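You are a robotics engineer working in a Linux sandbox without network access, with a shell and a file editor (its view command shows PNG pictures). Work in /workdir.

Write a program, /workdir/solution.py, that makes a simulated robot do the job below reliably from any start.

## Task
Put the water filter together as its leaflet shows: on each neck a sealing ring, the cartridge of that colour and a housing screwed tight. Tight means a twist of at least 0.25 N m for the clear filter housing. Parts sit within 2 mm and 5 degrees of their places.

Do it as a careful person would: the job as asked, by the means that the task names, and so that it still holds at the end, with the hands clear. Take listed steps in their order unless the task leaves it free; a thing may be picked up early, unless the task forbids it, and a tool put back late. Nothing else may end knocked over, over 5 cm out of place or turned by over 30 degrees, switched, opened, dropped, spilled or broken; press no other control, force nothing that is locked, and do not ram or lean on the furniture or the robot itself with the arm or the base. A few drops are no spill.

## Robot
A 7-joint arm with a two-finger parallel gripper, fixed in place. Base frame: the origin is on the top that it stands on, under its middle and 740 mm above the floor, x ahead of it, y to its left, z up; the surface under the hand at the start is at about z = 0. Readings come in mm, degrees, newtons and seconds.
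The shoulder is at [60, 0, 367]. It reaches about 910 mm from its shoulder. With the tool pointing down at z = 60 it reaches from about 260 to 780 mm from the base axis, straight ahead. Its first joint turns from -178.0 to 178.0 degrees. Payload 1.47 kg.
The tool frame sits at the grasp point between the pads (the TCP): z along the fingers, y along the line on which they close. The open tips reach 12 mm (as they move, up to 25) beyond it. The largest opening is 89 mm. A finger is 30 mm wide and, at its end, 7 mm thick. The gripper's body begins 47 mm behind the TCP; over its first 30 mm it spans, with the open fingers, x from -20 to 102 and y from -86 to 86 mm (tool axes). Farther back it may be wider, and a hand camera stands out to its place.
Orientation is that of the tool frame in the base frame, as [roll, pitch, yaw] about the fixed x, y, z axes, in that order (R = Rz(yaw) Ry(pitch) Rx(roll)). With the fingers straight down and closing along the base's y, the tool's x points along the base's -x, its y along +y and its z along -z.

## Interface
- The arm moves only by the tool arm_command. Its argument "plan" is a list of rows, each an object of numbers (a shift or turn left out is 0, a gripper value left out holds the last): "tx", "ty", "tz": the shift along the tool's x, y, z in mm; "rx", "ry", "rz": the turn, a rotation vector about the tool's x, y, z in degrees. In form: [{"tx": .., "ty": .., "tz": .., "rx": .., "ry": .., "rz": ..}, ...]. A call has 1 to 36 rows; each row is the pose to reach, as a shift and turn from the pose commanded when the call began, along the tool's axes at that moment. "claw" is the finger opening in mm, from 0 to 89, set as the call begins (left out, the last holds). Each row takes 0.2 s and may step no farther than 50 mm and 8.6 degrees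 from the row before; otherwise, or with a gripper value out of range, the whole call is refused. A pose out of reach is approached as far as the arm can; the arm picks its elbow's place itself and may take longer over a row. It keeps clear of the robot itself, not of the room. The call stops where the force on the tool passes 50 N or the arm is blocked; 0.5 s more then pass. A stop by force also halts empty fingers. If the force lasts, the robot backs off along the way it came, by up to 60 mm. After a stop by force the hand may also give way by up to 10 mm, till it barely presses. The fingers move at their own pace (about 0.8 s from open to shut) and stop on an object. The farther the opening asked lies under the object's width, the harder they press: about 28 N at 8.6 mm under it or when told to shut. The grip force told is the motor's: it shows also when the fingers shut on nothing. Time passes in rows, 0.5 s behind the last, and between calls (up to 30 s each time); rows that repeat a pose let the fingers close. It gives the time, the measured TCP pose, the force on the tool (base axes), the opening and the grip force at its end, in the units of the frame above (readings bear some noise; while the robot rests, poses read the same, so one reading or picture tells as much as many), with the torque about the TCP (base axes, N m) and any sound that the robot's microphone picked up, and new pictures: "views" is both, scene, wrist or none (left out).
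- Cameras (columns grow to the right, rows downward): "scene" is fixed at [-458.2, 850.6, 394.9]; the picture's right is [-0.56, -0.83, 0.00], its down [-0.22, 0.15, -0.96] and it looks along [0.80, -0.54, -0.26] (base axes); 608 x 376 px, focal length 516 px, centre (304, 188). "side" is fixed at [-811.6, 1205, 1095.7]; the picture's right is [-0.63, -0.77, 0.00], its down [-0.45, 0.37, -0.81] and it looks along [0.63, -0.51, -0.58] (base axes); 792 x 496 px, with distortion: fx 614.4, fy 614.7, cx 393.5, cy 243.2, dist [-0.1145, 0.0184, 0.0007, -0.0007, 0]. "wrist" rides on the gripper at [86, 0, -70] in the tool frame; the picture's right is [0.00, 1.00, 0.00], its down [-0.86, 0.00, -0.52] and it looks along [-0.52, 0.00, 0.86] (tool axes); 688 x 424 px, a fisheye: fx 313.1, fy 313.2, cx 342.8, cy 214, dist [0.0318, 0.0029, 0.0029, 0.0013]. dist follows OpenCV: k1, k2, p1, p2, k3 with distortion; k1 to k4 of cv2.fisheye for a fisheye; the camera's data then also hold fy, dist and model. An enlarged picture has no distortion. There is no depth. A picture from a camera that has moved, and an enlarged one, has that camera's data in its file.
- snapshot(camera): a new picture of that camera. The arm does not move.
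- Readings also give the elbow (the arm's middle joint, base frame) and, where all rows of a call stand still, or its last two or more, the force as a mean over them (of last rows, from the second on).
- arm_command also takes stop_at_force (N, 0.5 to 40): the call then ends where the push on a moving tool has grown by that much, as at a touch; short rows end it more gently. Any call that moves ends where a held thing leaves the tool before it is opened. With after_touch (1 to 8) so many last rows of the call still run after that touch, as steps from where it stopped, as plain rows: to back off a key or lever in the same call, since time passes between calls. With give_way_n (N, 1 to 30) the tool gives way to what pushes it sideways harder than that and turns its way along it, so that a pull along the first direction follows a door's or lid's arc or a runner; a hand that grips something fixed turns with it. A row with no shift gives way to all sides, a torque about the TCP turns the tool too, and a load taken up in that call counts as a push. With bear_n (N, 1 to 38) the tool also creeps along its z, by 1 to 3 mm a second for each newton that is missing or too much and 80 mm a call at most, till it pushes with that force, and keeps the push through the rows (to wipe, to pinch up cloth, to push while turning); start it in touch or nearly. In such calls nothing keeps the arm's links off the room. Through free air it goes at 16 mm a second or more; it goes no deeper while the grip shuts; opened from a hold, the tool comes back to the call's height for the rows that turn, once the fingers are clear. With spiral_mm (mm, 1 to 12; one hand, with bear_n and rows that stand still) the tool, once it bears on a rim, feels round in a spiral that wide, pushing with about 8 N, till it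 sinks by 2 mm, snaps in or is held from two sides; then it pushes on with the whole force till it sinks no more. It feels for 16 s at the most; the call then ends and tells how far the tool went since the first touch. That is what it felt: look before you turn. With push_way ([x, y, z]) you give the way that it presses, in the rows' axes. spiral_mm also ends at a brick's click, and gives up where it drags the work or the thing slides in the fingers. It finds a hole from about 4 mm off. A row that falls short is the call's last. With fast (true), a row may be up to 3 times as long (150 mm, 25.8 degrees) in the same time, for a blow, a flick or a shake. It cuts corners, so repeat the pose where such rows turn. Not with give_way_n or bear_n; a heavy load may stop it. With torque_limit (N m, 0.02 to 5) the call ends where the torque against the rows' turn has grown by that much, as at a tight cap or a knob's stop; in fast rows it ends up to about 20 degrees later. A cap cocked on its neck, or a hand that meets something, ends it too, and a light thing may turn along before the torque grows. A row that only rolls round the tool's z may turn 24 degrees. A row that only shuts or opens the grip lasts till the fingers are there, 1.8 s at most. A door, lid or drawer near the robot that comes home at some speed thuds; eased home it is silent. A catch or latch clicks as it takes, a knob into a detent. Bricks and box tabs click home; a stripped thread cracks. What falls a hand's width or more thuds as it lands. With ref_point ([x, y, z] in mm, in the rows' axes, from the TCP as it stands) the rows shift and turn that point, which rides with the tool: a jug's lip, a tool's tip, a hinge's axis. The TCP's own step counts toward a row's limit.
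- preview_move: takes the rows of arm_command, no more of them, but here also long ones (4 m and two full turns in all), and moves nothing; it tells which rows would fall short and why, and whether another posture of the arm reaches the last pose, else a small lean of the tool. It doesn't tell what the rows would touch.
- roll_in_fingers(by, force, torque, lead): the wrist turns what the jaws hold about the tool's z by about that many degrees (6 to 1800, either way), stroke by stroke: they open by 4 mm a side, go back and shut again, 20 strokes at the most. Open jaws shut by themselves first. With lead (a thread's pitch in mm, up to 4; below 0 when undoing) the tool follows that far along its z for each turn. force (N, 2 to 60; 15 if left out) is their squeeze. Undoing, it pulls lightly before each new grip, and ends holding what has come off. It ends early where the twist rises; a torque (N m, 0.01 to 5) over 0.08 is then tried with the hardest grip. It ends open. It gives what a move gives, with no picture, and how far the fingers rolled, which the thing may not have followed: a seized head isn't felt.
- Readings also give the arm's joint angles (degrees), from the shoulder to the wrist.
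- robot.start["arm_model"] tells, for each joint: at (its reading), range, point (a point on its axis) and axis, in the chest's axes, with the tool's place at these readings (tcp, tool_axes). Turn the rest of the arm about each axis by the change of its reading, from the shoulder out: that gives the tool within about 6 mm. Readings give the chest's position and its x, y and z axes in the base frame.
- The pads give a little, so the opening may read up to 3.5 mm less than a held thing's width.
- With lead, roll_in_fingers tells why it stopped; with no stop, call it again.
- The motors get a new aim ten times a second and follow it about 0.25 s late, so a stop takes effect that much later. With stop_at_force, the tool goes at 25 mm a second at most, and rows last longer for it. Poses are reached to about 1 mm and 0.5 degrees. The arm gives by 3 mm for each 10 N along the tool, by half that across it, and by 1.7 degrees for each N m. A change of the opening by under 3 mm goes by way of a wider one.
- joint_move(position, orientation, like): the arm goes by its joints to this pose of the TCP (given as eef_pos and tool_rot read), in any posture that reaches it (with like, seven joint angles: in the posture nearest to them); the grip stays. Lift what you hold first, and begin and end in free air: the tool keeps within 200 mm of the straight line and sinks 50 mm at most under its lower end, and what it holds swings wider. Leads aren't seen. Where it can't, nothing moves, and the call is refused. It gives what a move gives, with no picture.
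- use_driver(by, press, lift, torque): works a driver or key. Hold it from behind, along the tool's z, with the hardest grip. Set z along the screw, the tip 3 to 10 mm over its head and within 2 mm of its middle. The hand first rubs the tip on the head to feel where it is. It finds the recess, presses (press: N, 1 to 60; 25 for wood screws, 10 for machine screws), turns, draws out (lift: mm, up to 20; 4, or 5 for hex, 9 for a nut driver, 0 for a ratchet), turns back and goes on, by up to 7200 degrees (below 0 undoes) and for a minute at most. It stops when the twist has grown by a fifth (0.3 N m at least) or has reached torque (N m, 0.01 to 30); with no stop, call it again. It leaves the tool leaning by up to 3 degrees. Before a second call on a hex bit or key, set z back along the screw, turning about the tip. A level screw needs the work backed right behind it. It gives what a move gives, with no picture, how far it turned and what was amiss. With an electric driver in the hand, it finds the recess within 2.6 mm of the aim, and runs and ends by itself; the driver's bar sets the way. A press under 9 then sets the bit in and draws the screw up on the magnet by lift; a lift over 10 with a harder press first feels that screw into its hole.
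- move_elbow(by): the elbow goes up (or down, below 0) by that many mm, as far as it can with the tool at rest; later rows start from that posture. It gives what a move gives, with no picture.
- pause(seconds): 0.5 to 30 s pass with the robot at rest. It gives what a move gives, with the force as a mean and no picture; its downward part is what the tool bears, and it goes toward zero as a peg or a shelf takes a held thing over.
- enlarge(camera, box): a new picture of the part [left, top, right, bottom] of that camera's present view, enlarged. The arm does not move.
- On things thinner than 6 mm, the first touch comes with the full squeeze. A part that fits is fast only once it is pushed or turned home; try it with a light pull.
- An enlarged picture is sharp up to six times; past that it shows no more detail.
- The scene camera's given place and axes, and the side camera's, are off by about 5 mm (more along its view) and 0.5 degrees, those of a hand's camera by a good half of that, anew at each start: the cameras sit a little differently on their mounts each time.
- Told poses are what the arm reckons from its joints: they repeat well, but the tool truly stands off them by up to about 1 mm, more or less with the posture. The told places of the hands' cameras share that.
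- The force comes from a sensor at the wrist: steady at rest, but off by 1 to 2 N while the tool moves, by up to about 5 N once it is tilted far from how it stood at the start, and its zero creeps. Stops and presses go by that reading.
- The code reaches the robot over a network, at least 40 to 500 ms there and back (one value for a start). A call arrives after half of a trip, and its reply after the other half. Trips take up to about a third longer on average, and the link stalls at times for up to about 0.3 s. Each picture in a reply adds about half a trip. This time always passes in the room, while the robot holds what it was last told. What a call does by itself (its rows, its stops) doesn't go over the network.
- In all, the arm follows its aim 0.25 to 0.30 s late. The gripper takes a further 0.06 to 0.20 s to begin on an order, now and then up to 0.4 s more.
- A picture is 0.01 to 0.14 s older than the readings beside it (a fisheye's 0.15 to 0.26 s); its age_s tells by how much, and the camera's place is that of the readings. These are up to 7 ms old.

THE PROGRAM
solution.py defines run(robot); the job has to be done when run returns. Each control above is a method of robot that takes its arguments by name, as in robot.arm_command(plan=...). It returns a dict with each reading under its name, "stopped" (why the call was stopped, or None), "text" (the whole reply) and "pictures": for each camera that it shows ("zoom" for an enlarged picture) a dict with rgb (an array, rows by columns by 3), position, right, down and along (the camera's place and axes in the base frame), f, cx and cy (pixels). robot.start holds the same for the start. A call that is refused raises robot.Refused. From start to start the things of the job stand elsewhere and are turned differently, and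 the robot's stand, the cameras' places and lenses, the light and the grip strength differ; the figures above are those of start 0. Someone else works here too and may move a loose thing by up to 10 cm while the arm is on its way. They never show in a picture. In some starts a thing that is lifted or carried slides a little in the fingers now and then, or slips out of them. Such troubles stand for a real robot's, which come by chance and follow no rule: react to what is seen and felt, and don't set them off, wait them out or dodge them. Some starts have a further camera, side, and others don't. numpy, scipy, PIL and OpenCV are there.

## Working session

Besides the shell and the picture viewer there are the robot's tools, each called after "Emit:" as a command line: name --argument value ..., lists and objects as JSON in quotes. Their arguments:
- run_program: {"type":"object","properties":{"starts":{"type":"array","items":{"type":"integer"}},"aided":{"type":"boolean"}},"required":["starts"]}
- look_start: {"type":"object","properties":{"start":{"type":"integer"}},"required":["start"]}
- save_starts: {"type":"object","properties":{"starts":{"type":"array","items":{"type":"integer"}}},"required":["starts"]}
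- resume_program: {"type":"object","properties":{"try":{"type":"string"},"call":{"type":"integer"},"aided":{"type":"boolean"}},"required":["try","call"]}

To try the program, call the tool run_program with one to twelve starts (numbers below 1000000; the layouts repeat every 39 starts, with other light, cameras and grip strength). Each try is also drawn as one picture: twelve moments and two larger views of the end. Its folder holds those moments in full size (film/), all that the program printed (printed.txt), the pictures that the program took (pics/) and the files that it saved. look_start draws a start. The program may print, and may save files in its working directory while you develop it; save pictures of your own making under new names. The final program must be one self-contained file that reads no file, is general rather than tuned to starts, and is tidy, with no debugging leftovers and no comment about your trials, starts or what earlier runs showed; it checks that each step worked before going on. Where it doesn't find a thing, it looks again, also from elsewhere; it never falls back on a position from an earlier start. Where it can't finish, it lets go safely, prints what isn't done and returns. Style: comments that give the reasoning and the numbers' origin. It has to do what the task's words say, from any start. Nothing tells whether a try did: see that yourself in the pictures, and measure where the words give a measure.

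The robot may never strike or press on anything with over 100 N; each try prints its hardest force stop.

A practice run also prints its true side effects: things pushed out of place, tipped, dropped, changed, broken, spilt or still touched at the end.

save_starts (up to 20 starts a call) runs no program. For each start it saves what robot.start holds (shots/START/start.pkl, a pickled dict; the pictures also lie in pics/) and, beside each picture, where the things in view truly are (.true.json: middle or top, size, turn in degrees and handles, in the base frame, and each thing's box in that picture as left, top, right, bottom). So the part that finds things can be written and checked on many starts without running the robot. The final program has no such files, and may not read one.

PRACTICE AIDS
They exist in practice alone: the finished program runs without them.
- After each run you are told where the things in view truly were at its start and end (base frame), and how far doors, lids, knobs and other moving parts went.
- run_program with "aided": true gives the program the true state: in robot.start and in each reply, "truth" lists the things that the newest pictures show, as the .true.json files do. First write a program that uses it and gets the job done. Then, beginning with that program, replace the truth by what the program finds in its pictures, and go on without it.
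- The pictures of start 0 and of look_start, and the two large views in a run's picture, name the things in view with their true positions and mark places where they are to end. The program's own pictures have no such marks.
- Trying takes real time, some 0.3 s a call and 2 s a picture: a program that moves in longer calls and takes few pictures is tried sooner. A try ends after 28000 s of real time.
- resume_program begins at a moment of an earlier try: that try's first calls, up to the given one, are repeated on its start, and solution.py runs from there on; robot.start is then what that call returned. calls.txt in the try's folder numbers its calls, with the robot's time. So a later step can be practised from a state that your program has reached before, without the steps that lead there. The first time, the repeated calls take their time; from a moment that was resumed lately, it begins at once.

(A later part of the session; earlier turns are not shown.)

```bash
cd /workdir && ls && cat build.sh && wc -l src/*.py && cat src/1_common.py src/2_arm.py
```

```text
__pycache__
build.sh
cal0.npy
core.py
dev.py
ds.py
fit1.py
head.py
m.png
m1.png
meas.py
meas2.py
mont.py
pics
runs
shots
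show.py
solution.py
src
start0
t_base.py
t_board.py
t_col.py
t_col2.py
t_find.py
t_ik.py
t_part.py
t_v.py
tab.py
x_collect.py
#!/bin/bash
# usage: ./build.sh [extra files appended]
cd /workdir; cat src/[0-9]*.py > core.py; cat core.py "$@" > solution.py; python3 -m py_compile solution.py
  166 src/1_common.py
  222 src/2_arm.py
   85 src/3_room.py
  113 src/4_sight.py
  260 src/5_find.py
  164 src/6_measure.py
  132 src/7_pilot.py
 1142 total
"""Puts a three-stage water filter together: rings, then cartridges, then housings.

Lengths are in mm and angles in degrees. The sizes below are those of the kit and of
the robot, measured on close-up pictures and by touch; all places are found by sight.
"""
import itertools
from functools import cached_property

import cv2
import numpy as np
from scipy.ndimage import map_coordinates
from scipy.optimize import least_squares, minimize
from scipy.spatial.transform import Rotation

UP = np.array([0.0, 0.0, 1.0])

# The green parts board. Its frame has x along it and y away from the robot.
BOARD_HALF = np.array([370.0, 150.0])
BOARD_TOP = 12.0
RAIL_TOP = 20.0
TABLE_HALF = np.array([620.0, 395.0])

# The filter base. Its frame is under the middle neck, with x toward the tap.
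DECK = 40.0
RIM = 56.0
NECK_X = (-85.0, 0.0, 85.0)
NECK_INNER, NECK_OUTER, THREAD_RADIUS = 17.8, 20.0, 20.8
LABEL_Y, LABEL_HALF = -40.0, np.array([20.0, 7.0])
BODY_LOW, BODY_HIGH = np.array([-132.0, -52.0]), np.array([160.0, 40.0])
TAP = np.array([[148.0, 21, 40], [148, 21, 112], [160, 21, 136], [185, 21, 144], [208, 21, 127]])
PITCH = 2.0

# The parts: outer radius and length. A part's axis points up once it is fitted.
COLOURS = ("white", "black", "orange")
SIZE = {"ring": (26.5, 4.0), "housing": (25.5, 102.0), **{c: (16.0, 80.0) for c in COLOURS}}
RING_INNER = 21.4
COLLAR_RADIUS, COLLAR_LENGTH, TUBE_RADIUS, BUTTON_RADIUS, BUTTON_LENGTH = 25.5, 17.0, 23.5, 8.0, 3.0

# The leaflet is an A3 card leaning back on a foot.
LEAFLET_HALF, LEAFLET_RUN, LEAFLET_HEIGHT, LEAFLET_DEPTH = 210.0, 130.0, 265.0, 195.0

# The robot's first axis, the plate that it stands on and the camera mast on that plate.
AXIS = np.array([60.0, 0.0, 0.0])
PLATE_LOW, PLATE_HIGH = np.array([-142.0, -122.0, 75.0]), np.array([142.0, 235.0, 120.0])
MAST = np.array([-94.0, 186.0])


class Trouble(Exception):
    """A step did not work; the caller looks again and retries."""


def unit(v):
    v = np.asarray(v, float)
    return v / (np.linalg.norm(v, axis=-1, keepdims=True) + 1e-12)


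def turn(rotation_vector):
    return cv2.Rodrigues(np.radians(np.asarray(rotation_vector, float)))[0]


def turn_of(matrix):
    return Rotation.from_matrix(matrix).as_rotvec(degrees=True)


def swing(a, b):
    """The smallest rotation that takes the direction a to the direction b."""
    normal = np.cross(a, b)
    return turn(unit(normal) * np.degrees(np.arctan2(np.linalg.norm(normal), a @ b)))


def angle_between(a, b):
    return float(np.degrees(np.arccos(np.clip(unit(a) @ unit(b), -1, 1))))


def wrap(angle):
    return (angle + 180.0) % 360.0 - 180.0


def heading(angle):
    return np.array([np.cos(np.radians(angle)), np.sin(np.radians(angle)), 0.0])


def bearing(v):
    return float(np.degrees(np.arctan2(v[1], v[0])))


def flat_distance(a, b):
    return float(np.hypot(a[0] - b[0], a[1] - b[1]))


def circle(count):
    angles = np.linspace(0, 2 * np.pi, count, endpoint=False)
    return np.c_[np.cos(angles), np.sin(angles), np.zeros(count)]


def grid(*axes):
    return np.stack(np.meshgrid(*axes, indexing="ij"), -1).reshape(-1, len(axes)).astype(float)


class Pose:
    """A place and an orientation; calling it takes local points to the outer frame."""

    def __init__(self, p=(0, 0, 0), rot=None):
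        self.p = np.array(p, float)
        self.rot = np.eye(3) if rot is None else np.array(rot, float)

    @classmethod
    def flat(cls, x, y, yaw):
        return cls((x, y, 0), turn(UP * yaw))

    @classmethod
    def along(cls, p, axis):
        axis = unit(axis)
        return cls(p, swing(UP, axis) if axis[2] > -0.999 else np.diag([1.0, -1.0, -1.0]))

    @classmethod
    def read(cls, reply):
        return cls(reply["eef_pos"], Rotation.from_euler("xyz", reply["tool_rot"], degrees=True).as_matrix())

    def __call__(self, points):
        return np.asarray(points, float) @ self.rot.T + self.p

    def __matmul__(self, other):
        return Pose(self(other.p), self.rot @ other.rot)

    def local(self, points):
        return (np.asarray(points, float) - self.p) @ self.rot

    def inverse(self):
        return Pose(-self.p @ self.rot, self.rot.T)

    def shifted(self, by):
        return Pose(self.p + by, self.rot)

    @property
    def z(self):
        return self.rot[:, 2]

    @property
    def yaw(self):
        return bearing(self.rot[:, 0])


class Part:
    """A ring, a housing or a cartridge (named by its colour); the pose is at its middle."""

    def __init__(self, kind, pose):
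        self.kind, self.pose = kind, pose
        self.radius, self.length = SIZE[kind]
        # A lying cartridge looks the same from both ends until its bore has been seen.
        self.end_known = kind not in COLOURS

    @property
    def name(self):
        return self.kind + " cartridge" if self.kind in COLOURS else self.kind

    @property
    def tilt(self):
        return angle_between(self.pose.z, UP)

    def end(self, sign):
        return self.pose((0, 0, sign * self.length / 2))

    def outline_points(self):
        rim = circle(16) * self.radius
        return self.pose(np.vstack([rim + UP * z for z in np.linspace(-1, 1, 5) * self.length / 2]))


# ---------------------------------------------------------------- the arm

def tip_depth(opening):
    """How far the fingertips reach past the TCP: they swing on links 55 mm long."""
    return np.sqrt(55.0 ** 2 - (opening / 2 - 9.0) ** 2) - 29.9


def finger_balls(opening):
    """The fingers and their links as balls (x, y, z, radius) in the tool frame."""
    tip, half = tip_depth(opening), opening / 2
    balls = [(x, 3.5, up, 3.5) for x in (-11.5, -4, 4, 11.5) for up in (3.5, 11, 19, 27, 35)]
    balls += [(x, 8, up, 4.5) for x in (-6, 6) for up in (11, 20, 29)]
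    balls += [(x, out, up, 9) for x in (-7, 7) for out, up in ((11, 44), (19, 53), (26, 62), (32, 76))]
    return np.array([(x, side * (half + out), tip - up, r) for side in (-1, 1) for x, out, up, r in balls])


# The gripper's body, its cable box, the flange, and the camera on its strut.
PALM_BALLS = np.array(
    [(x, y, -57, 10) for x in (-12, 0, 12) for y in (-38, -19, 0, 19, 38)]
    + [(x, y, z, 22) for x in (-15, 15) for y in (-28, 0, 28) for z in (-80, -105, -130)]
    + [(-40, 0, z, 20) for z in (-98, -120)] + [(0, 0, -168, 52)]
    + [(91, 0, -79, 21), (70, 0, -98, 9), (55, 0, -110, 9)], float)


def placed(balls, pose):
    return np.c_[pose(balls[:, :3]), balls[:, 3]]


def tool_down(side, lean=0.0):
    """Fingers down, the camera toward the bearing `side`; lean swings the fingers that way."""
    return turn(UP * side) @ np.diag([1.0, -1.0, -1.0]) @ turn((0, lean, 0))


def lean_and_twist(pose):
    """Splits an orientation into a lean and the camera's bearing from straight outward.

    The last joint reads about minus that twist, so it must not be taken through 180.
    """
    lean = swing(-UP, pose.z)
    return turn_of(lean), wrap(bearing(lean.T @ pose.rot[:, 0]) - bearing(pose.p - AXIS))


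def straight(start, goal, step, angle_step=7.5):
    """Poses along a straight line, the start left out."""
    rotation = turn_of(start.rot.T @ goal.rot)
    count = int(np.ceil(max(np.linalg.norm(goal.p - start.p) / step, np.linalg.norm(rotation) / angle_step, 1e-6)))
    return [Pose(start.p + (goal.p - start.p) * s, start.rot @ turn(rotation * s))
            for s in np.arange(1, count + 1) / count]


def sweep(start, goal, step):
    """Poses from start to goal that bend round the robot's column and spare the last joint."""
    ends = [pose.p - AXIS for pose in (start, goal)]
    nearest = min(np.hypot(*ends[0][:2]), np.hypot(*ends[1][:2]), 330.0)
    (lean0, twist0), (lean1, twist1) = lean_and_twist(start), lean_and_twist(goal)

    def at(s):
        p = ends[0] + (ends[1] - ends[0]) * s
        p[:2] *= max(1.0, nearest / np.hypot(*p[:2]))
        return Pose(p + AXIS, turn(lean0 + (lean1 - lean0) * s) @ tool_down(bearing(p) + twist0 + (twist1 - twist0) * s))

    shares = np.linspace(0, 1, 41)
    poses = [at(s) for s in shares]
    rows = np.cumsum([0] + [max(np.linalg.norm(b.p - a.p) / step, np.linalg.norm(turn_of(a.rot.T @ b.rot)) / 7.5, 1e-6)
                            for a, b in zip(poses, poses[1:])])
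    count = int(np.ceil(rows[-1]))
    return [at(s) for s in np.interp(np.arange(1, count + 1) / count * rows[-1], rows, shares)]


class Kinematics:
    """The arm's joints, to tell beforehand what is in reach and where the links would be."""

    def __init__(self, start):
        model = start["arm_model"]
        chest = Pose(start["chest position"], np.transpose(start["chest axes"]))
        self.at = np.array(model["at"], float)
        self.limits = np.array(model["range"], float)
        self.points = chest(model["point"])
        self.axes = unit(np.array(model["axis"]) @ chest.rot.T)
        self.tool = Pose.read(start)

    def chain(self, joints):
        rot, shift, points, axes = np.eye(3), np.zeros(3), [], []
        for point, axis, angle in zip(self.points, self.axes, joints - self.at):
            points.append(rot @ point + shift)
            axes.append(rot @ axis)
            rot = rot @ turn(axis * angle)
            shift = points[-1] - rot @ point
        return np.array(points), np.array(axes), Pose(shift, rot) @ self.tool

    def solve(self, pose, joints, elbow_pull=0.0):
        """The least change of the joints that reaches the pose, as the arm itself picks it; else None."""
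        joints = np.array(joints, float)
        for _ in range(12):
            points, axes, tool = self.chain(joints)
            # A turn of one radian is weighed like a shift of 200 mm.
            error = np.r_[pose.p - tool.p, cv2.Rodrigues(pose.rot @ tool.rot.T)[0].ravel() * 200]
            if np.linalg.norm(error) < 1.0:
                return joints
            jacobian = np.hstack([np.cross(axes, tool.p - points), axes * 200]).T
            inverse = jacobian.T @ np.linalg.inv(jacobian @ jacobian.T + 60 * np.eye(6))
            rest = np.radians([0, 0, -elbow_pull * joints[2], 0, 0, 0, 0])
            change = np.degrees(inverse @ (error - jacobian @ rest) + rest)
            joints += change * min(1.0, 25.0 / np.abs(change).max())
            joints = np.clip(joints, self.limits[:, 0] + 3, self.limits[:, 1] - 3)
        return None

    def posture(self, pose):
        """The elbow-up joints for a pose, reached by leaning over from fingers straight down."""
        side = bearing(pose.p - AXIS)
        seed = np.array([side, 15, 0, 125, 0, 40, np.clip(-lean_and_twist(pose)[1], -170, 170)])
        path = sweep(self.chain(seed)[2], pose, 200.0)
        track = self.track(path[2::3] + [pose], seed, 0.2)
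        return None if track is None else track[-1]

    def track(self, path, joints, elbow_pull=0.0):
        found = []
        for pose in path:
            joints = self.solve(pose, joints, elbow_pull)
            if joints is None:
                return None
            found.append(joints)
        return found

    def link_balls(self, joints):
        """The wrist, the forearm, which runs back along the fifth axis, and the elbow."""
        points, axes, tool = self.chain(joints)
        wrist = [np.r_[tool((0, 0, -z)), 50] for z in (205, 245)]
        forearm = [np.r_[points[5] - axes[4] * back, 65] for back in range(0, 301, 60)]
        return np.array(wrist + forearm + [np.r_[points[3], 90]])


class Arm:
    """Sends poses of the base frame to the robot and keeps the latest readings."""

    def __init__(self, robot):
        self.robot = robot
        self.kinematics = Kinematics(robot.start)
        self.reply = robot.start
        self.aim = Pose.read(robot.start)
        self.hold_width = None

    @property
    def pose(self):
        return Pose.read(self.reply)

    @property
    def joints(self):
        return np.array(self.reply["joint angles"], float)

    @property
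    def opening(self):
        return self.reply["gripper_width"]

    def rows(self, poses):
        rows, last = [], np.zeros(3)
        for pose in poses:
            rotation = turn_of(self.aim.rot.T @ pose.rot)
            # Past half a turn the vector flips; the long way round keeps the rows continuous.
            other = rotation - 360 * unit(rotation)
            last = other if np.linalg.norm(other - last) < np.linalg.norm(rotation - last) else rotation
            values = np.r_[self.aim.local(pose.p), last]
            rows.append(dict(zip(("tx", "ty", "tz", "rx", "ry", "rz"), map(float, values))))
        return rows

    def can_follow(self, poses):
        picked = [poses[i] for i in sorted(set(np.linspace(0, len(poses) - 1, 36).round().astype(int)))]
        try:
            return "fall short" not in self.robot.preview_move(plan=self.rows(picked))["text"]
        except self.robot.Refused:
            return False

    def take_reply(self, reply):
        """Notes a reply; the fingers close further as soon as a held part has left them."""
        self.reply = reply
        if self.hold_width is not None and self.opening < self.hold_width - 4:
            self.hold_width = None
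            self.aim = self.pose
            raise Trouble("the part slipped out of the fingers")

    def send(self, poses, **options):
        """Follows the poses; returns why it stopped early, or None."""
        for first in range(0, len(poses), 36):
            chunk = poses[first:first + 36]
            reply = self.robot.arm_command(plan=self.rows(chunk), **options)
            self.aim = Pose.read(reply) if reply["stopped"] else chunk[-1]
            self.take_reply(reply)
            if reply["stopped"]:
                return reply["stopped"]
        return None

    def follow(self, poses, **options):
        """Follows the poses through free air and comes to rest, so that pictures are sharp."""
        stopped = self.send(poses + poses[-1:], **options)
        if stopped or np.linalg.norm(self.pose.p - poses[-1].p) > 8:
            self.aim = self.pose
            raise Trouble("the arm did not arrive: %s" % (stopped or "it fell short"))

    def go(self, goal, step=30.0, **options):
        self.follow(straight(self.aim, goal, step), **options)

    def settle(self, goal):
        """Goes to a pose and takes out what the joints' friction leaves, about a millimetre."""
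        self.go(goal, 15.0)
        for _ in range(2):
            if np.linalg.norm(self.pose.p - goal.p) > 0.4:
                self.aim = self.pose
                self.go(goal)

    def feel(self, goal, force, step=2.0):
        """Goes toward a pose till something pushes back; True if it did."""
        return self.send(straight(self.aim, goal, step) + [goal], stop_at_force=force) is not None

    def claw(self, opening):
        self.hold_width = None
        self.send([self.aim], claw=float(opening))

    def rejoin(self):
        """After a push the aim lies beyond the tool; in free air the two agree again."""
        self.aim = self.pose
```

```bash
cd /workdir && cat src/3_room.py src/4_sight.py src/5_find.py
```

```text
# ---------------------------------------------------------------- room to move

def box_distance(points, low, high):
    outside = np.maximum(low - points, points - high)
    return np.linalg.norm(np.maximum(outside, 0), axis=-1) + np.minimum(outside.max(-1), 0)


def cylinder_distance(points, radius, low, high):
    outside = np.stack([np.hypot(points[:, 0], points[:, 1]) - radius,
                        np.maximum(low - points[:, 2], points[:, 2] - high)], -1)
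    return np.linalg.norm(np.maximum(outside, 0), axis=-1) + np.minimum(outside.max(-1), 0)


def segment_distance(points, a, b):
    share = np.clip((points - a) @ (b - a) / ((b - a) @ (b - a)), 0, 1)
    return np.linalg.norm(points - a - share[:, None] * (b - a), axis=-1)


class Room:
    """What is known to stand around: the board, the base, the leaflet and the parts."""

    def __init__(self):
        self.board = self.base = self.leaflet = self.napkin = None
        self.loose = []
        self.fitted = []
        self.surveyed = False

    def neck(self, index, z=0.0):
        return self.base((NECK_X[index], 0, z))

    def floor(self, points):
        """The height of the table, the board or the base's deck under the points."""
        points = np.atleast_2d(points)
        height = np.where((np.abs(self.board.local(points)[:, :2]) < BOARD_HALF).all(1), BOARD_TOP, 0.0)
        if self.base is not None:
            inside = self.base.local(points)[:, :2]
            height[((inside > BODY_LOW) & (inside < BODY_HIGH)).all(1)] = DECK
        return height

    def support_distance(self, points):
        """The distance from what parts rest on: the table, the board and the base with its necks."""
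        on_board = self.board.local(points)
        found = [points[:, 2], box_distance(on_board, np.r_[-BOARD_HALF, -50], np.r_[BOARD_HALF, BOARD_TOP])]
        if self.base is not None:
            on_base = self.base.local(points)
            found.append(box_distance(on_base, np.r_[BODY_LOW, 0], np.r_[BODY_HIGH, DECK]))
            found += [cylinder_distance(on_base - (x, 0, 0), THREAD_RADIUS, 0, RIM) for x in NECK_X]
        return np.min(found, 0)

    def fixture_distance(self, points):
        """The distance from the robot's stand, the walls, the shelf, the tap, the leaflet and the napkin."""
        on_board = self.board.local(points)
        found = [box_distance(points, PLATE_LOW, PLATE_HIGH),
                 cylinder_distance(points - AXIS, 70, 100, 400),
                 cylinder_distance(points - np.r_[MAST, 0], 35, 100, 1000),
                 TABLE_HALF[1] - on_board[:, 1], TABLE_HALF[0] - on_board[:, 0],
                 np.maximum(80 - on_board[:, 1], 735 - points[:, 2])]
        if self.napkin is not None:
            found.append(cylinder_distance(points - self.napkin[0], self.napkin[1], 0, 30))
        if not self.surveyed:
            found.append(points[:, 2] - LEAFLET_HEIGHT)
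        if self.base is not None:
            on_base = self.base.local(points)
            found += [segment_distance(on_base, a, b) - 5 for a, b in zip(TAP, TAP[1:])]
        if self.leaflet is not None:
            x, y, z = self.leaflet.local(points).T
            face = (z * LEAFLET_RUN - y * LEAFLET_HEIGHT) / np.hypot(LEAFLET_RUN, LEAFLET_HEIGHT)
            gaps = np.stack([np.abs(x) - LEAFLET_HALF, np.max([face, y - LEAFLET_DEPTH, z - LEAFLET_HEIGHT], 0)], -1)
            found.append(np.linalg.norm(np.maximum(gaps, 0), axis=-1) + np.minimum(gaps.max(-1), 0))
        return np.min(found, 0)

    def clearance(self, balls, but=None, over_support=0.0):
        """The narrowest gap between the balls and the room, leaving out the part `but`.

        The supports' heights are known much better than the rest, so the caller may credit
        the gap to them with `over_support`.
        """
        points = balls[:, :3]
        found = [self.fixture_distance(points), self.support_distance(points) + over_support]
        for part in self.loose + self.fitted:
            if part is not but:
                found.append(cylinder_distance(part.pose.local(points), part.radius, -part.length / 2, part.length / 2))
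        return float((np.min(found, 0) - balls[:, 3]).min())


# ---------------------------------------------------------------- pictures

class View:
    """One picture with its camera's model; `tool` is the hand's pose for wrist pictures."""

    def __init__(self, picture, tool=None, opening=None):
        self.rgb = picture["rgb"]
        u, _, v = np.linalg.svd(np.array([picture["right"], picture["down"], picture["along"]], float).T)
        self.told = self.pose = Pose(picture["position"], u @ v)
        self.focal = np.array([picture["f"], picture.get("fy", picture["f"])], float)
        self.centre = np.array([picture["cx"], picture["cy"]], float)
        self.model, self.lens = picture.get("model"), picture.get("dist")
        self.tool, self.opening = tool, opening
        self.size = np.array(self.rgb.shape[1::-1])
        self.gain = np.ones(3)

    def correct(self, mount):
        """Applies the error of the camera's mount, a small pose in the tool frame."""
        self.pose = self.tool @ mount @ self.tool.inverse() @ self.told

    def bend(self, square):
        k = self.lens
        if self.model == "fisheye":
            return 1 + square * (k[0] + square * (k[1] + square * (k[2] + square * k[3])))
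        return 1 + square * (k[0] + square * k[1]) if self.model else 1.0

    def pixels(self, points):
        """Where points show; those behind the camera or past the lens's range land far outside."""
        q = self.pose.local(points)
        across = np.hypot(q[..., :1], q[..., 1:2]) + 1e-9
        angle = np.minimum(np.arctan2(across, q[..., 2:]), 1.5)
        radius = angle if self.model == "fisheye" else np.tan(angle)
        return q[..., :2] / across * radius * self.bend(np.minimum(radius, 1.3) ** 2) * self.focal + self.centre

    def rays(self, pixels):
        q = (np.asarray(pixels, float) - self.centre) / self.focal
        bent = np.linalg.norm(q, axis=-1, keepdims=True) + 1e-9
        radius = bent
        for _ in range(6):
            radius = bent / self.bend(radius ** 2)
        angle = radius if self.model == "fisheye" else np.arctan(radius)
        return np.concatenate([q / bent * np.sin(angle), np.cos(angle)], -1) @ self.pose.rot.T

    def on_level(self, pixels, z):
        rays = self.rays(pixels)
        return self.pose.p + rays * (z - self.pose.p[2]) / np.minimum(rays[..., 2:], -0.05)

    def shows(self, pixels, border=0):
        return ((pixels >= border) & (pixels <= self.size - 1 - border)).all(-1)

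    def sample(self, image, pixels):
        """The image's values at the pixels, and 0 outside it."""
        flat = np.asarray(pixels, np.float32).reshape(-1, 2)
        padded = np.zeros((-(-len(flat) // 1024) * 1024, 2), np.float32)
        padded[:len(flat)] = np.clip(flat, -9, 9999)
        values = cv2.remap(image, padded.reshape(-1, 1024, 2), None, cv2.INTER_LINEAR)
        return values.reshape((-1,) + image.shape[2:])[:len(flat)].reshape(pixels.shape[:-1] + image.shape[2:])

    def scale(self, points):
        """Pixels for each mm at the points."""
        return self.focal[0] / np.linalg.norm(points - self.pose.p, axis=-1)

    def paint(self, mask, points):
        """Clears the mask over a convex body, given by points all along its edges."""
        hull = cv2.convexHull(np.clip(self.pixels(points), -3000, 3000).astype(np.int32))
        cv2.fillConvexPoly(mask, hull, 0.0)

    @cached_property
    def free(self):
        """1 where the picture shows the room, 0 on the fingers and outside the fisheye's circle."""
        mask = np.ones(self.rgb.shape[:2], np.float32)
        if self.model == "fisheye":
            mask *= cv2.circle(np.zeros_like(mask), tuple(self.centre.astype(int)), int(self.focal[0] * 1.08), 1.0, -1)
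        if self.tool is not None:
            balls = finger_balls(self.opening)
            for side, radius in itertools.product((-1, 1), set(balls[:, 3])):
                picked = balls[(balls[:, 1] * side > 0) & (balls[:, 3] == radius), :3]
                corners = picked[:, None] + (radius + 0.5) * grid(*[(-1, 1)] * 3)
                self.paint(mask, self.tool(corners.reshape(-1, 3)))
        return mask

    @cached_property
    def tones(self):
        """Redness, blueness and brightness as logarithms; grey things have neither of the first two."""
        blurred = cv2.GaussianBlur(self.rgb.astype(np.float32), (0, 0), 0.7 if self.model else 1.3)
        r, g, b = np.log(np.moveaxis(blurred * self.gain.astype(np.float32), -1, 0) + 4)
        return np.dstack([r - g, b - g, g])

    @cached_property
    def likeness(self):
        """For each kind of thing, how much each pixel has its colour, from 0 to 1.

        The limits lie between the redness and blueness measured on the things: ring 0.7 and
        -0.15, orange 0.5 and -0.9, wood 0.25 and -0.45, board -0.26 and -0.17, deck -0.13
        and 0.07, the housing's blue -0.45 and 0.4.
        """
        red, blue, light = np.moveaxis(self.tones, -1, 0)
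        light = np.exp(light)
        # Grey things take on some of the board's green and the table's brown; dark ones are grainy.
        green, brown, grain = -0.84 * red - 0.54 * blue, 0.54 * red - 0.84 * blue, 2 / light
        grey = ramp(np.abs(green - 0.02) - grain, 0.18, 0.11) * ramp(np.abs(brown - 0.05) - grain, 0.15, 0.1)
        return {"ring": ramp(red, 0.33, 0.48) * ramp(blue, -0.45, -0.3),
                "housing": np.maximum(ramp(blue - red, 0.33, 0.52), 0.35 * ramp(blue, -0.1, -0.02) * ramp(light, 50, 70)),
                "orange": ramp(red, 0.3, 0.4) * ramp(blue, -0.55, -0.68),
                "white": grey * ramp(light, 65, 115),
                "black": grey * ramp(light, 120, 80),
                "deck": ramp(np.hypot(red + 0.13, blue - 0.07), 0.1, 0.06) * ramp(light, 70, 110)}


def ramp(value, zero, one):
    return np.clip((value - zero) / (one - zero), 0, 1)


# ---------------------------------------------------------------- finding things by their colours

def greenness(rgb):
    r, g, b = np.moveaxis(cv2.GaussianBlur(rgb.astype(np.float32), (0, 0), 1.0) + 2, -1, 0)
    # In the dark the grain alone gives any hue.
    return (ramp(np.minimum(g / r, g / b), 1.06, 1.14) * ramp(g, 40, 60)).astype(np.float32)


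def find_board(views, guess=None):
    """Lays the green of all pictures on the board's plane and fits the board's rectangle to it."""
    cell = 5.0
    steps = np.arange(-1000, 1000, cell)
    points = np.c_[grid(steps, steps), np.full(len(steps) ** 2, BOARD_TOP)]
    green, bare = np.zeros(len(points), np.float32), np.zeros(len(points), np.float32)
    for view in views:
        pixels = view.pixels(points)
        r, _, b = np.moveaxis(view.rgb.astype(np.float32) + 2, -1, 0)
        green += view.sample(greenness(view.rgb), pixels)
        # Bare wood tells where the board is not; anything else may be hiding it.
        bare += view.sample(ramp(r / b, 1.7, 2.0), pixels)
    evidence = ((green - bare) / np.maximum(green + bare, 1)).reshape(len(steps), -1)
    inside = np.c_[grid(*(np.linspace(-h + 3, h - 3, int(h / 4)) for h in BOARD_HALF)), np.zeros(92 * 37)]

    def misfit(x):
        cells = (Pose.flat(*x)(inside)[:, :2] - steps[0]) / cell
        return -map_coordinates(evidence, cells.T, order=1).mean()

    if guess is None:
        count, labels, stats, _ = cv2.connectedComponentsWithStats(
            cv2.morphologyEx((evidence > 0.4).astype(np.uint8), cv2.MORPH_CLOSE, np.ones((9, 9), np.uint8)))
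        if count < 2:
            return None
        middle = np.argwhere(labels == 1 + stats[1:, cv2.CC_STAT_AREA].argmax()).mean(0) * cell + steps[0]
        starts = sorted((np.r_[middle, yaw] for yaw in range(0, 180, 10)), key=misfit)[:3]
    else:
        starts = [np.r_[guess.p[:2], guess.yaw]]
    best = min((minimize(misfit, x, method="Nelder-Mead",
                         options={"initial_simplex": x + np.vstack([np.zeros(3), np.diag([50, 50, 8])]),
                                  "xatol": 0.3, "fatol": 1e-4}) for x in starts), key=lambda result: result.fun)
    if best.fun > -0.2:
        return None
    board = Pose.flat(*best.x)
    return board if board.local(AXIS)[1] < 0 else Pose.flat(*best.x + (0, 0, 180))


def white_balance(views, board):
    """Gains that bring the board to its green in white light, which leaves grey things grey."""
    points = board(grid(np.linspace(-350, 350, 30), np.linspace(-130, 130, 12), [BOARD_TOP]))
    greens = [view.sample(view.rgb, view.pixels(points))[view.sample(greenness(view.rgb), view.pixels(points)) > 0.8]
              for view in views]
    return np.array([100.0, 130.0, 109.0]) / np.median(np.vstack(greens), 0)


def silhouette(eyes, radius, low, high, count):
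    """The outline of a cylinder on the z axis as seen from each eye: points and their tangents."""
    facing = np.arctan2(eyes[:, 1:2], eyes[:, :1])
    grazing = np.arccos(np.minimum(radius / np.hypot(eyes[:, :1], eyes[:, 1:2]), 1))
    shares = (np.arange(count) + 0.5) / count * 2 - 1
    angles, heights = [], []
    for z, outward in ((low, -1), (high, 1)):
        # An end that faces the eye adds its far edge, the other end its near edge.
        angles.append(facing + np.where((eyes[:, 2:] - z) * outward > 0, np.pi + shares * (np.pi - grazing), shares * grazing))
        heights.append(np.full(count, z))
    along = max(1, int(count * (high - low) / (3 * radius)))
    for side in (-1, 1):
        angles.append(facing + side * grazing + np.zeros(along))
        heights.append(low + (high - low) * (np.arange(along) + 0.5) / along)
    cos, sin = np.cos(np.hstack(angles)), np.sin(np.hstack(angles))
    tangents = np.dstack([-sin, cos, 0 * cos])
    tangents[:, 2 * count:] = UP
    return np.dstack([radius * cos, radius * sin, np.hstack(heights) + 0 * cos]), tangents


def part_pattern(kind, eyes):
    """Groups of points of a part's frame, each with a weight: above 0 in its colour, below 0 beside it."""
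    radius, length = SIZE[kind]
    if kind == "ring":
        return [(circle(20) * 24, 1.0), (circle(14) * 32, -0.6), (circle(8) * 15, -0.4)]
    if kind == "housing":
        mouth = -length / 2
        collar = np.vstack([circle(12) * 23.5 + UP * (mouth + z) for z in (4, 13)])
        return [(collar, 0.75), (circle(3) * 3 + UP * (length / 2 - 2), 0.2),
                (silhouette(eyes, radius - 8, mouth + 30, length / 2 - 10, 4)[0], 0.5),
                (silhouette(eyes, radius + 5, mouth - 5, length / 2 + 3, 6)[0], -0.6),
                (silhouette(eyes, radius + 5, mouth - 5, mouth + COLLAR_LENGTH + 5, 8)[0], -0.6)]
    return [(silhouette(eyes, radius - 4, 4 - length / 2, length / 2 - 4, 6)[0], 1.0),
            (silhouette(eyes, radius + 4, -4 - length / 2, length / 2 + 4, 6)[0], -0.8)]


def base_pattern(_):
    deck = grid(np.linspace(-120, 150, 19), (-26, 30), [DECK])
    beside = np.vstack([grid(np.linspace(-120, 150, 10), (BODY_LOW[1] - 30, BODY_HIGH[1] + 30), [DECK]),
                        grid((BODY_LOW[0] - 25, BODY_HIGH[0] + 25), (-35, -15, 5, 25), [DECK])])
    labels = np.vstack([grid(x + np.linspace(-16, 16, 5), LABEL_Y + np.array([-3, 3]), [DECK]) for x in NECK_X])
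    between = grid((-120, -50, -35, 35, 50, 120, 135, 150), (LABEL_Y, 0), [DECK])
    necks = np.vstack([circle(8) * NECK_OUTER + (x, 0, RIM - 3) for x in NECK_X])
    return [(deck, 0.5), (between, 0.5), (beside, -0.5), (labels, -0.3), (necks, -0.2)]


def leaflet_face(across, up):
    """Points of the leaflet's face, at mm across it and at shares of its height."""
    x, share = grid(across, up).T
    return np.c_[x, share * LEAFLET_RUN, share * LEAFLET_HEIGHT]


def leaflet_pattern(_):
    across, up = np.linspace(-1, 1, 15) * (LEAFLET_HALF - 5), np.linspace(0.3, 0.9, 8)
    inside = np.vstack([leaflet_face(across, [0.02]), leaflet_face(across[[0, -1]], up)])
    beside = np.vstack([leaflet_face(across, [0.0]) - (0, 8, 0), leaflet_face(across[[0, -1]] * 1.05, up)])
    return [(leaflet_face(across, up), 0.4), (inside, 0.6), (beside, -0.6)]


class Evidence:
    """How much of one colour several pictures show at given points."""

    def __init__(self, views, colour, masks=None, blur=0.0):
        self.views = views
        masks = masks or [view.free for view in views]
        self.maps = [np.dstack([view.likeness[colour] * mask, mask]).astype(np.float32) for view, mask in zip(views, masks)]
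        if blur:
            self.maps = [cv2.GaussianBlur(image, (0, 0), blur) for image in self.maps]

    def share(self, points, widen):
        """The share of the pictures that show the colour within `widen` pixels of each point."""
        kernel = cv2.getStructuringElement(cv2.MORPH_ELLIPSE, (2 * widen + 1,) * 2)
        total = sum(view.sample(cv2.dilate(image, kernel), view.pixels(points)) for view, image in zip(self.views, self.maps))
        return total[..., 0] / (total[..., 1] + 0.7)

    def match(self, pattern, places, turns):
        """How well the pattern fits at each of many poses: near 1 at best, near 0 on anything even."""
        totals = 0
        for view, image in zip(self.views, self.maps):
            groups = pattern(np.einsum("nij,ni->nj", turns, view.pose.p - places))
            totals = totals + np.array([view.sample(image, view.pixels(points @ turns.transpose(0, 2, 1) + places[:, None])).mean(1)
                                        for points, _ in groups])
        return np.array([weight for _, weight in groups]) @ (totals[..., 0] / (totals[..., 1] + 0.2))

    def search(self, pattern, start, shift, angle, rounds=7, count=300):
        """The best pose near `start` and its match, by random trials that close in on the best so far."""
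        random = np.random.default_rng(0)
        places, turns, matches = start.p[None], start.rot[None], np.array([-9.0])
        for step in range(rounds):
            size = 0.6 ** step
            parents = random.integers(len(places), size=count * (3 if step == 0 else 1))
            moved = places[parents] + random.normal(size=(len(parents), 3)) * shift * size
            turned = Rotation.from_rotvec(random.normal(size=(len(parents), 3)) * angle * size, degrees=True).as_matrix() @ turns[parents]
            places, turns = np.vstack([places, moved]), np.vstack([turns, turned])
            matches = np.r_[matches, self.match(pattern, moved, turned)]
            best = np.argsort(-matches)[:max(3, 20 - 3 * step)]
            places, turns, matches = places[best], turns[best], matches[best]
        return Pose(places[0], turns[0]), matches[0]


def table_points(board, step, heights):
    return board(grid(*(np.arange(-h, h, step) for h in TABLE_HALF), heights))


def find_base(views, board):
    evidence = Evidence(views, "deck", blur=1.5)
    points = table_points(board, 6.0, [DECK])
    points = points[(evidence.share(points, 1) > 0.55) & (board.local(points)[:, 0] > -450)]
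    if len(points) < 100:
        return None
    middle = np.median(points, 0)
    along = bearing(np.linalg.svd(points - middle, full_matrices=False)[2][0])
    tries = [evidence.search(base_pattern, Pose.flat(*middle[:2], along + flip), (18, 18, 0), (0, 0, 6)) for flip in (0, 180)]
    base, match = max(tries, key=lambda found: found[1])
    return base if match > 0.45 else None


def find_leaflet(views, board):
    """The leaflet stands behind the board and faces it; the pose is at the middle of its lower edge."""
    start = board @ Pose((0, BOARD_HALF[1] + 40, 0))
    leaflet, match = Evidence(views, "white", blur=1.5).search(leaflet_pattern, start, (70, 70, 0), (0, 0, 5), rounds=9)
    return leaflet if match > 0.45 else None


def find_napkin(views, board):
    """The checked napkin is red and white close together; gives its middle and its radius."""
    points = table_points(board, 8.0, [12.0])
    share = np.minimum(*(Evidence(views, colour).share(points, 6) for colour in ("ring", "white")))
    points = points[(share > 0.55) & (np.abs(board.local(points)[:, :2]) > BOARD_HALF - 10).any(1)]
    if len(points) < 60:
        return None
    middle = np.median(points, 0)
    reach = np.linalg.norm(points - middle, axis=1)
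    return middle * (1, 1, 0), float(np.percentile(reach[reach < 160], 97))


def open_mask(view, room):
    """Leaves out what has the parts' colours: walls, the plate, the leaflet, the napkin, necks and labels."""
    mask = view.free.copy()
    if view.model:
        pixels = grid(np.arange(view.size[1]), np.arange(view.size[0]))[:, ::-1]
        mask *= (np.abs(room.board.local(view.on_level(pixels, 0))[:, :2]) < TABLE_HALF).all(1).reshape(mask.shape)
    view.paint(mask, grid(*(np.linspace(low - 8, high + 8, 6) for low, high in zip(PLATE_LOW, PLATE_HIGH))))
    if room.leaflet is not None:
        across = np.linspace(-1, 1, 12) * (LEAFLET_HALF + 4)
        view.paint(mask, room.leaflet(grid(across, (0, LEAFLET_DEPTH), [0])))
        for low in np.arange(0, 1, 0.25):
            view.paint(mask, room.leaflet(leaflet_face(across, [low, low + 0.26])))
    if room.napkin is not None:
        view.paint(mask, room.napkin[0] + circle(16) * room.napkin[1] * 0.7)
    for x in NECK_X:
        view.paint(mask, room.base(circle(12) * NECK_OUTER + (x, 0, RIM - 3)))
        view.paint(mask, room.base(grid(x + LABEL_HALF[0] * np.array([-1, 1]), LABEL_Y + LABEL_HALF[1] * np.array([-1, 1]), [DECK])))
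    return mask


def find_parts(views, masks, room, kind, wanted):
    """Up to `wanted` parts of a kind, in any pose, the clearest first."""
    evidence = Evidence(views, kind, masks, blur=1.0)
    points = table_points(room.board, 8.0, np.arange(6.0, 80, 12))
    points = points[(room.support_distance(points) > 0) & (room.fixture_distance(points) > 0)]
    shares = evidence.share(points, 4)
    points, shares = points[shares > 0.45], shares[shares > 0.45]
    found = []
    for _ in range(wanted + 6):
        if len(points) == 0 or sum(match > 0.6 for _, match in found) >= wanted:
            break
        # Among equally good points, the middle of the biggest cluster is the likeliest part.
        top = np.argsort(-shares)[:400]
        crowd = (np.linalg.norm(points[top, None] - points[top], axis=2) < 30).sum(1)
        seed = points[top[np.argmax(shares[top] * np.minimum(crowd, 40))]]
        pose, match = search_part(evidence, room, kind, seed)
        if abs(room.support_distance(Part(kind, pose).outline_points()).min()) > 14:
            match = 0.0
        if match > 0.35 and all(np.linalg.norm(pose.p - other.pose.p) > 25 for other, _ in found):
            found.append((Part(kind, pose), match))
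        keep = (np.linalg.norm(points - seed, axis=1) > 30) & (
            cylinder_distance(pose.local(points), SIZE[kind][0], -SIZE[kind][1] / 2, SIZE[kind][1] / 2) > (25 if match > 0.35 else 0))
        points, shares = points[keep], shares[keep]
    return sorted(found, key=lambda item: -item[1])[:wanted]


def search_part(evidence, room, kind, seed):
    """The best pose of a part near a point of its colour: standing, lying or anything between."""
    radius, length = SIZE[kind]
    # The colour of a housing is at its collar, so its pose is searched about that.
    anchor = UP * (-43.0 if kind == "housing" else 0.0)

    def pattern(eyes):
        return [(points - anchor, weight) for points, weight in part_pattern(kind, eyes + anchor)]

    floor = room.floor(seed)[0]
    standing = Pose(np.r_[seed[:2], floor + length / 2] + anchor)
    lying = Pose.along(np.r_[seed[:2], floor + radius], heading(0))
    tries = [evidence.search(pattern, standing, (16, 16, 4), 0.0, rounds=4, count=80),
             evidence.search(pattern, lying, (14, 14, 2), (0, 0, 120), rounds=5, count=150)]
    if kind == "housing":
        other_way = Pose(tries[1][0].p, turn(UP * 180) @ tries[1][0].rot)
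        tries.append(evidence.search(pattern, other_way, (3, 3, 1), (0, 0, 8), rounds=3, count=60))
    pose, match = max(tries, key=lambda found: found[1])
    tries = [evidence.search(pattern, pose, 3.0, 4.0, rounds=4, count=80)]
    if match < 0.6:
        tries.append(evidence.search(pattern, Pose(seed), 14.0, 70.0, rounds=8, count=200))
    pose, match = max(tries, key=lambda found: found[1])
    return Pose.along(pose(-anchor), pose.z), match
```

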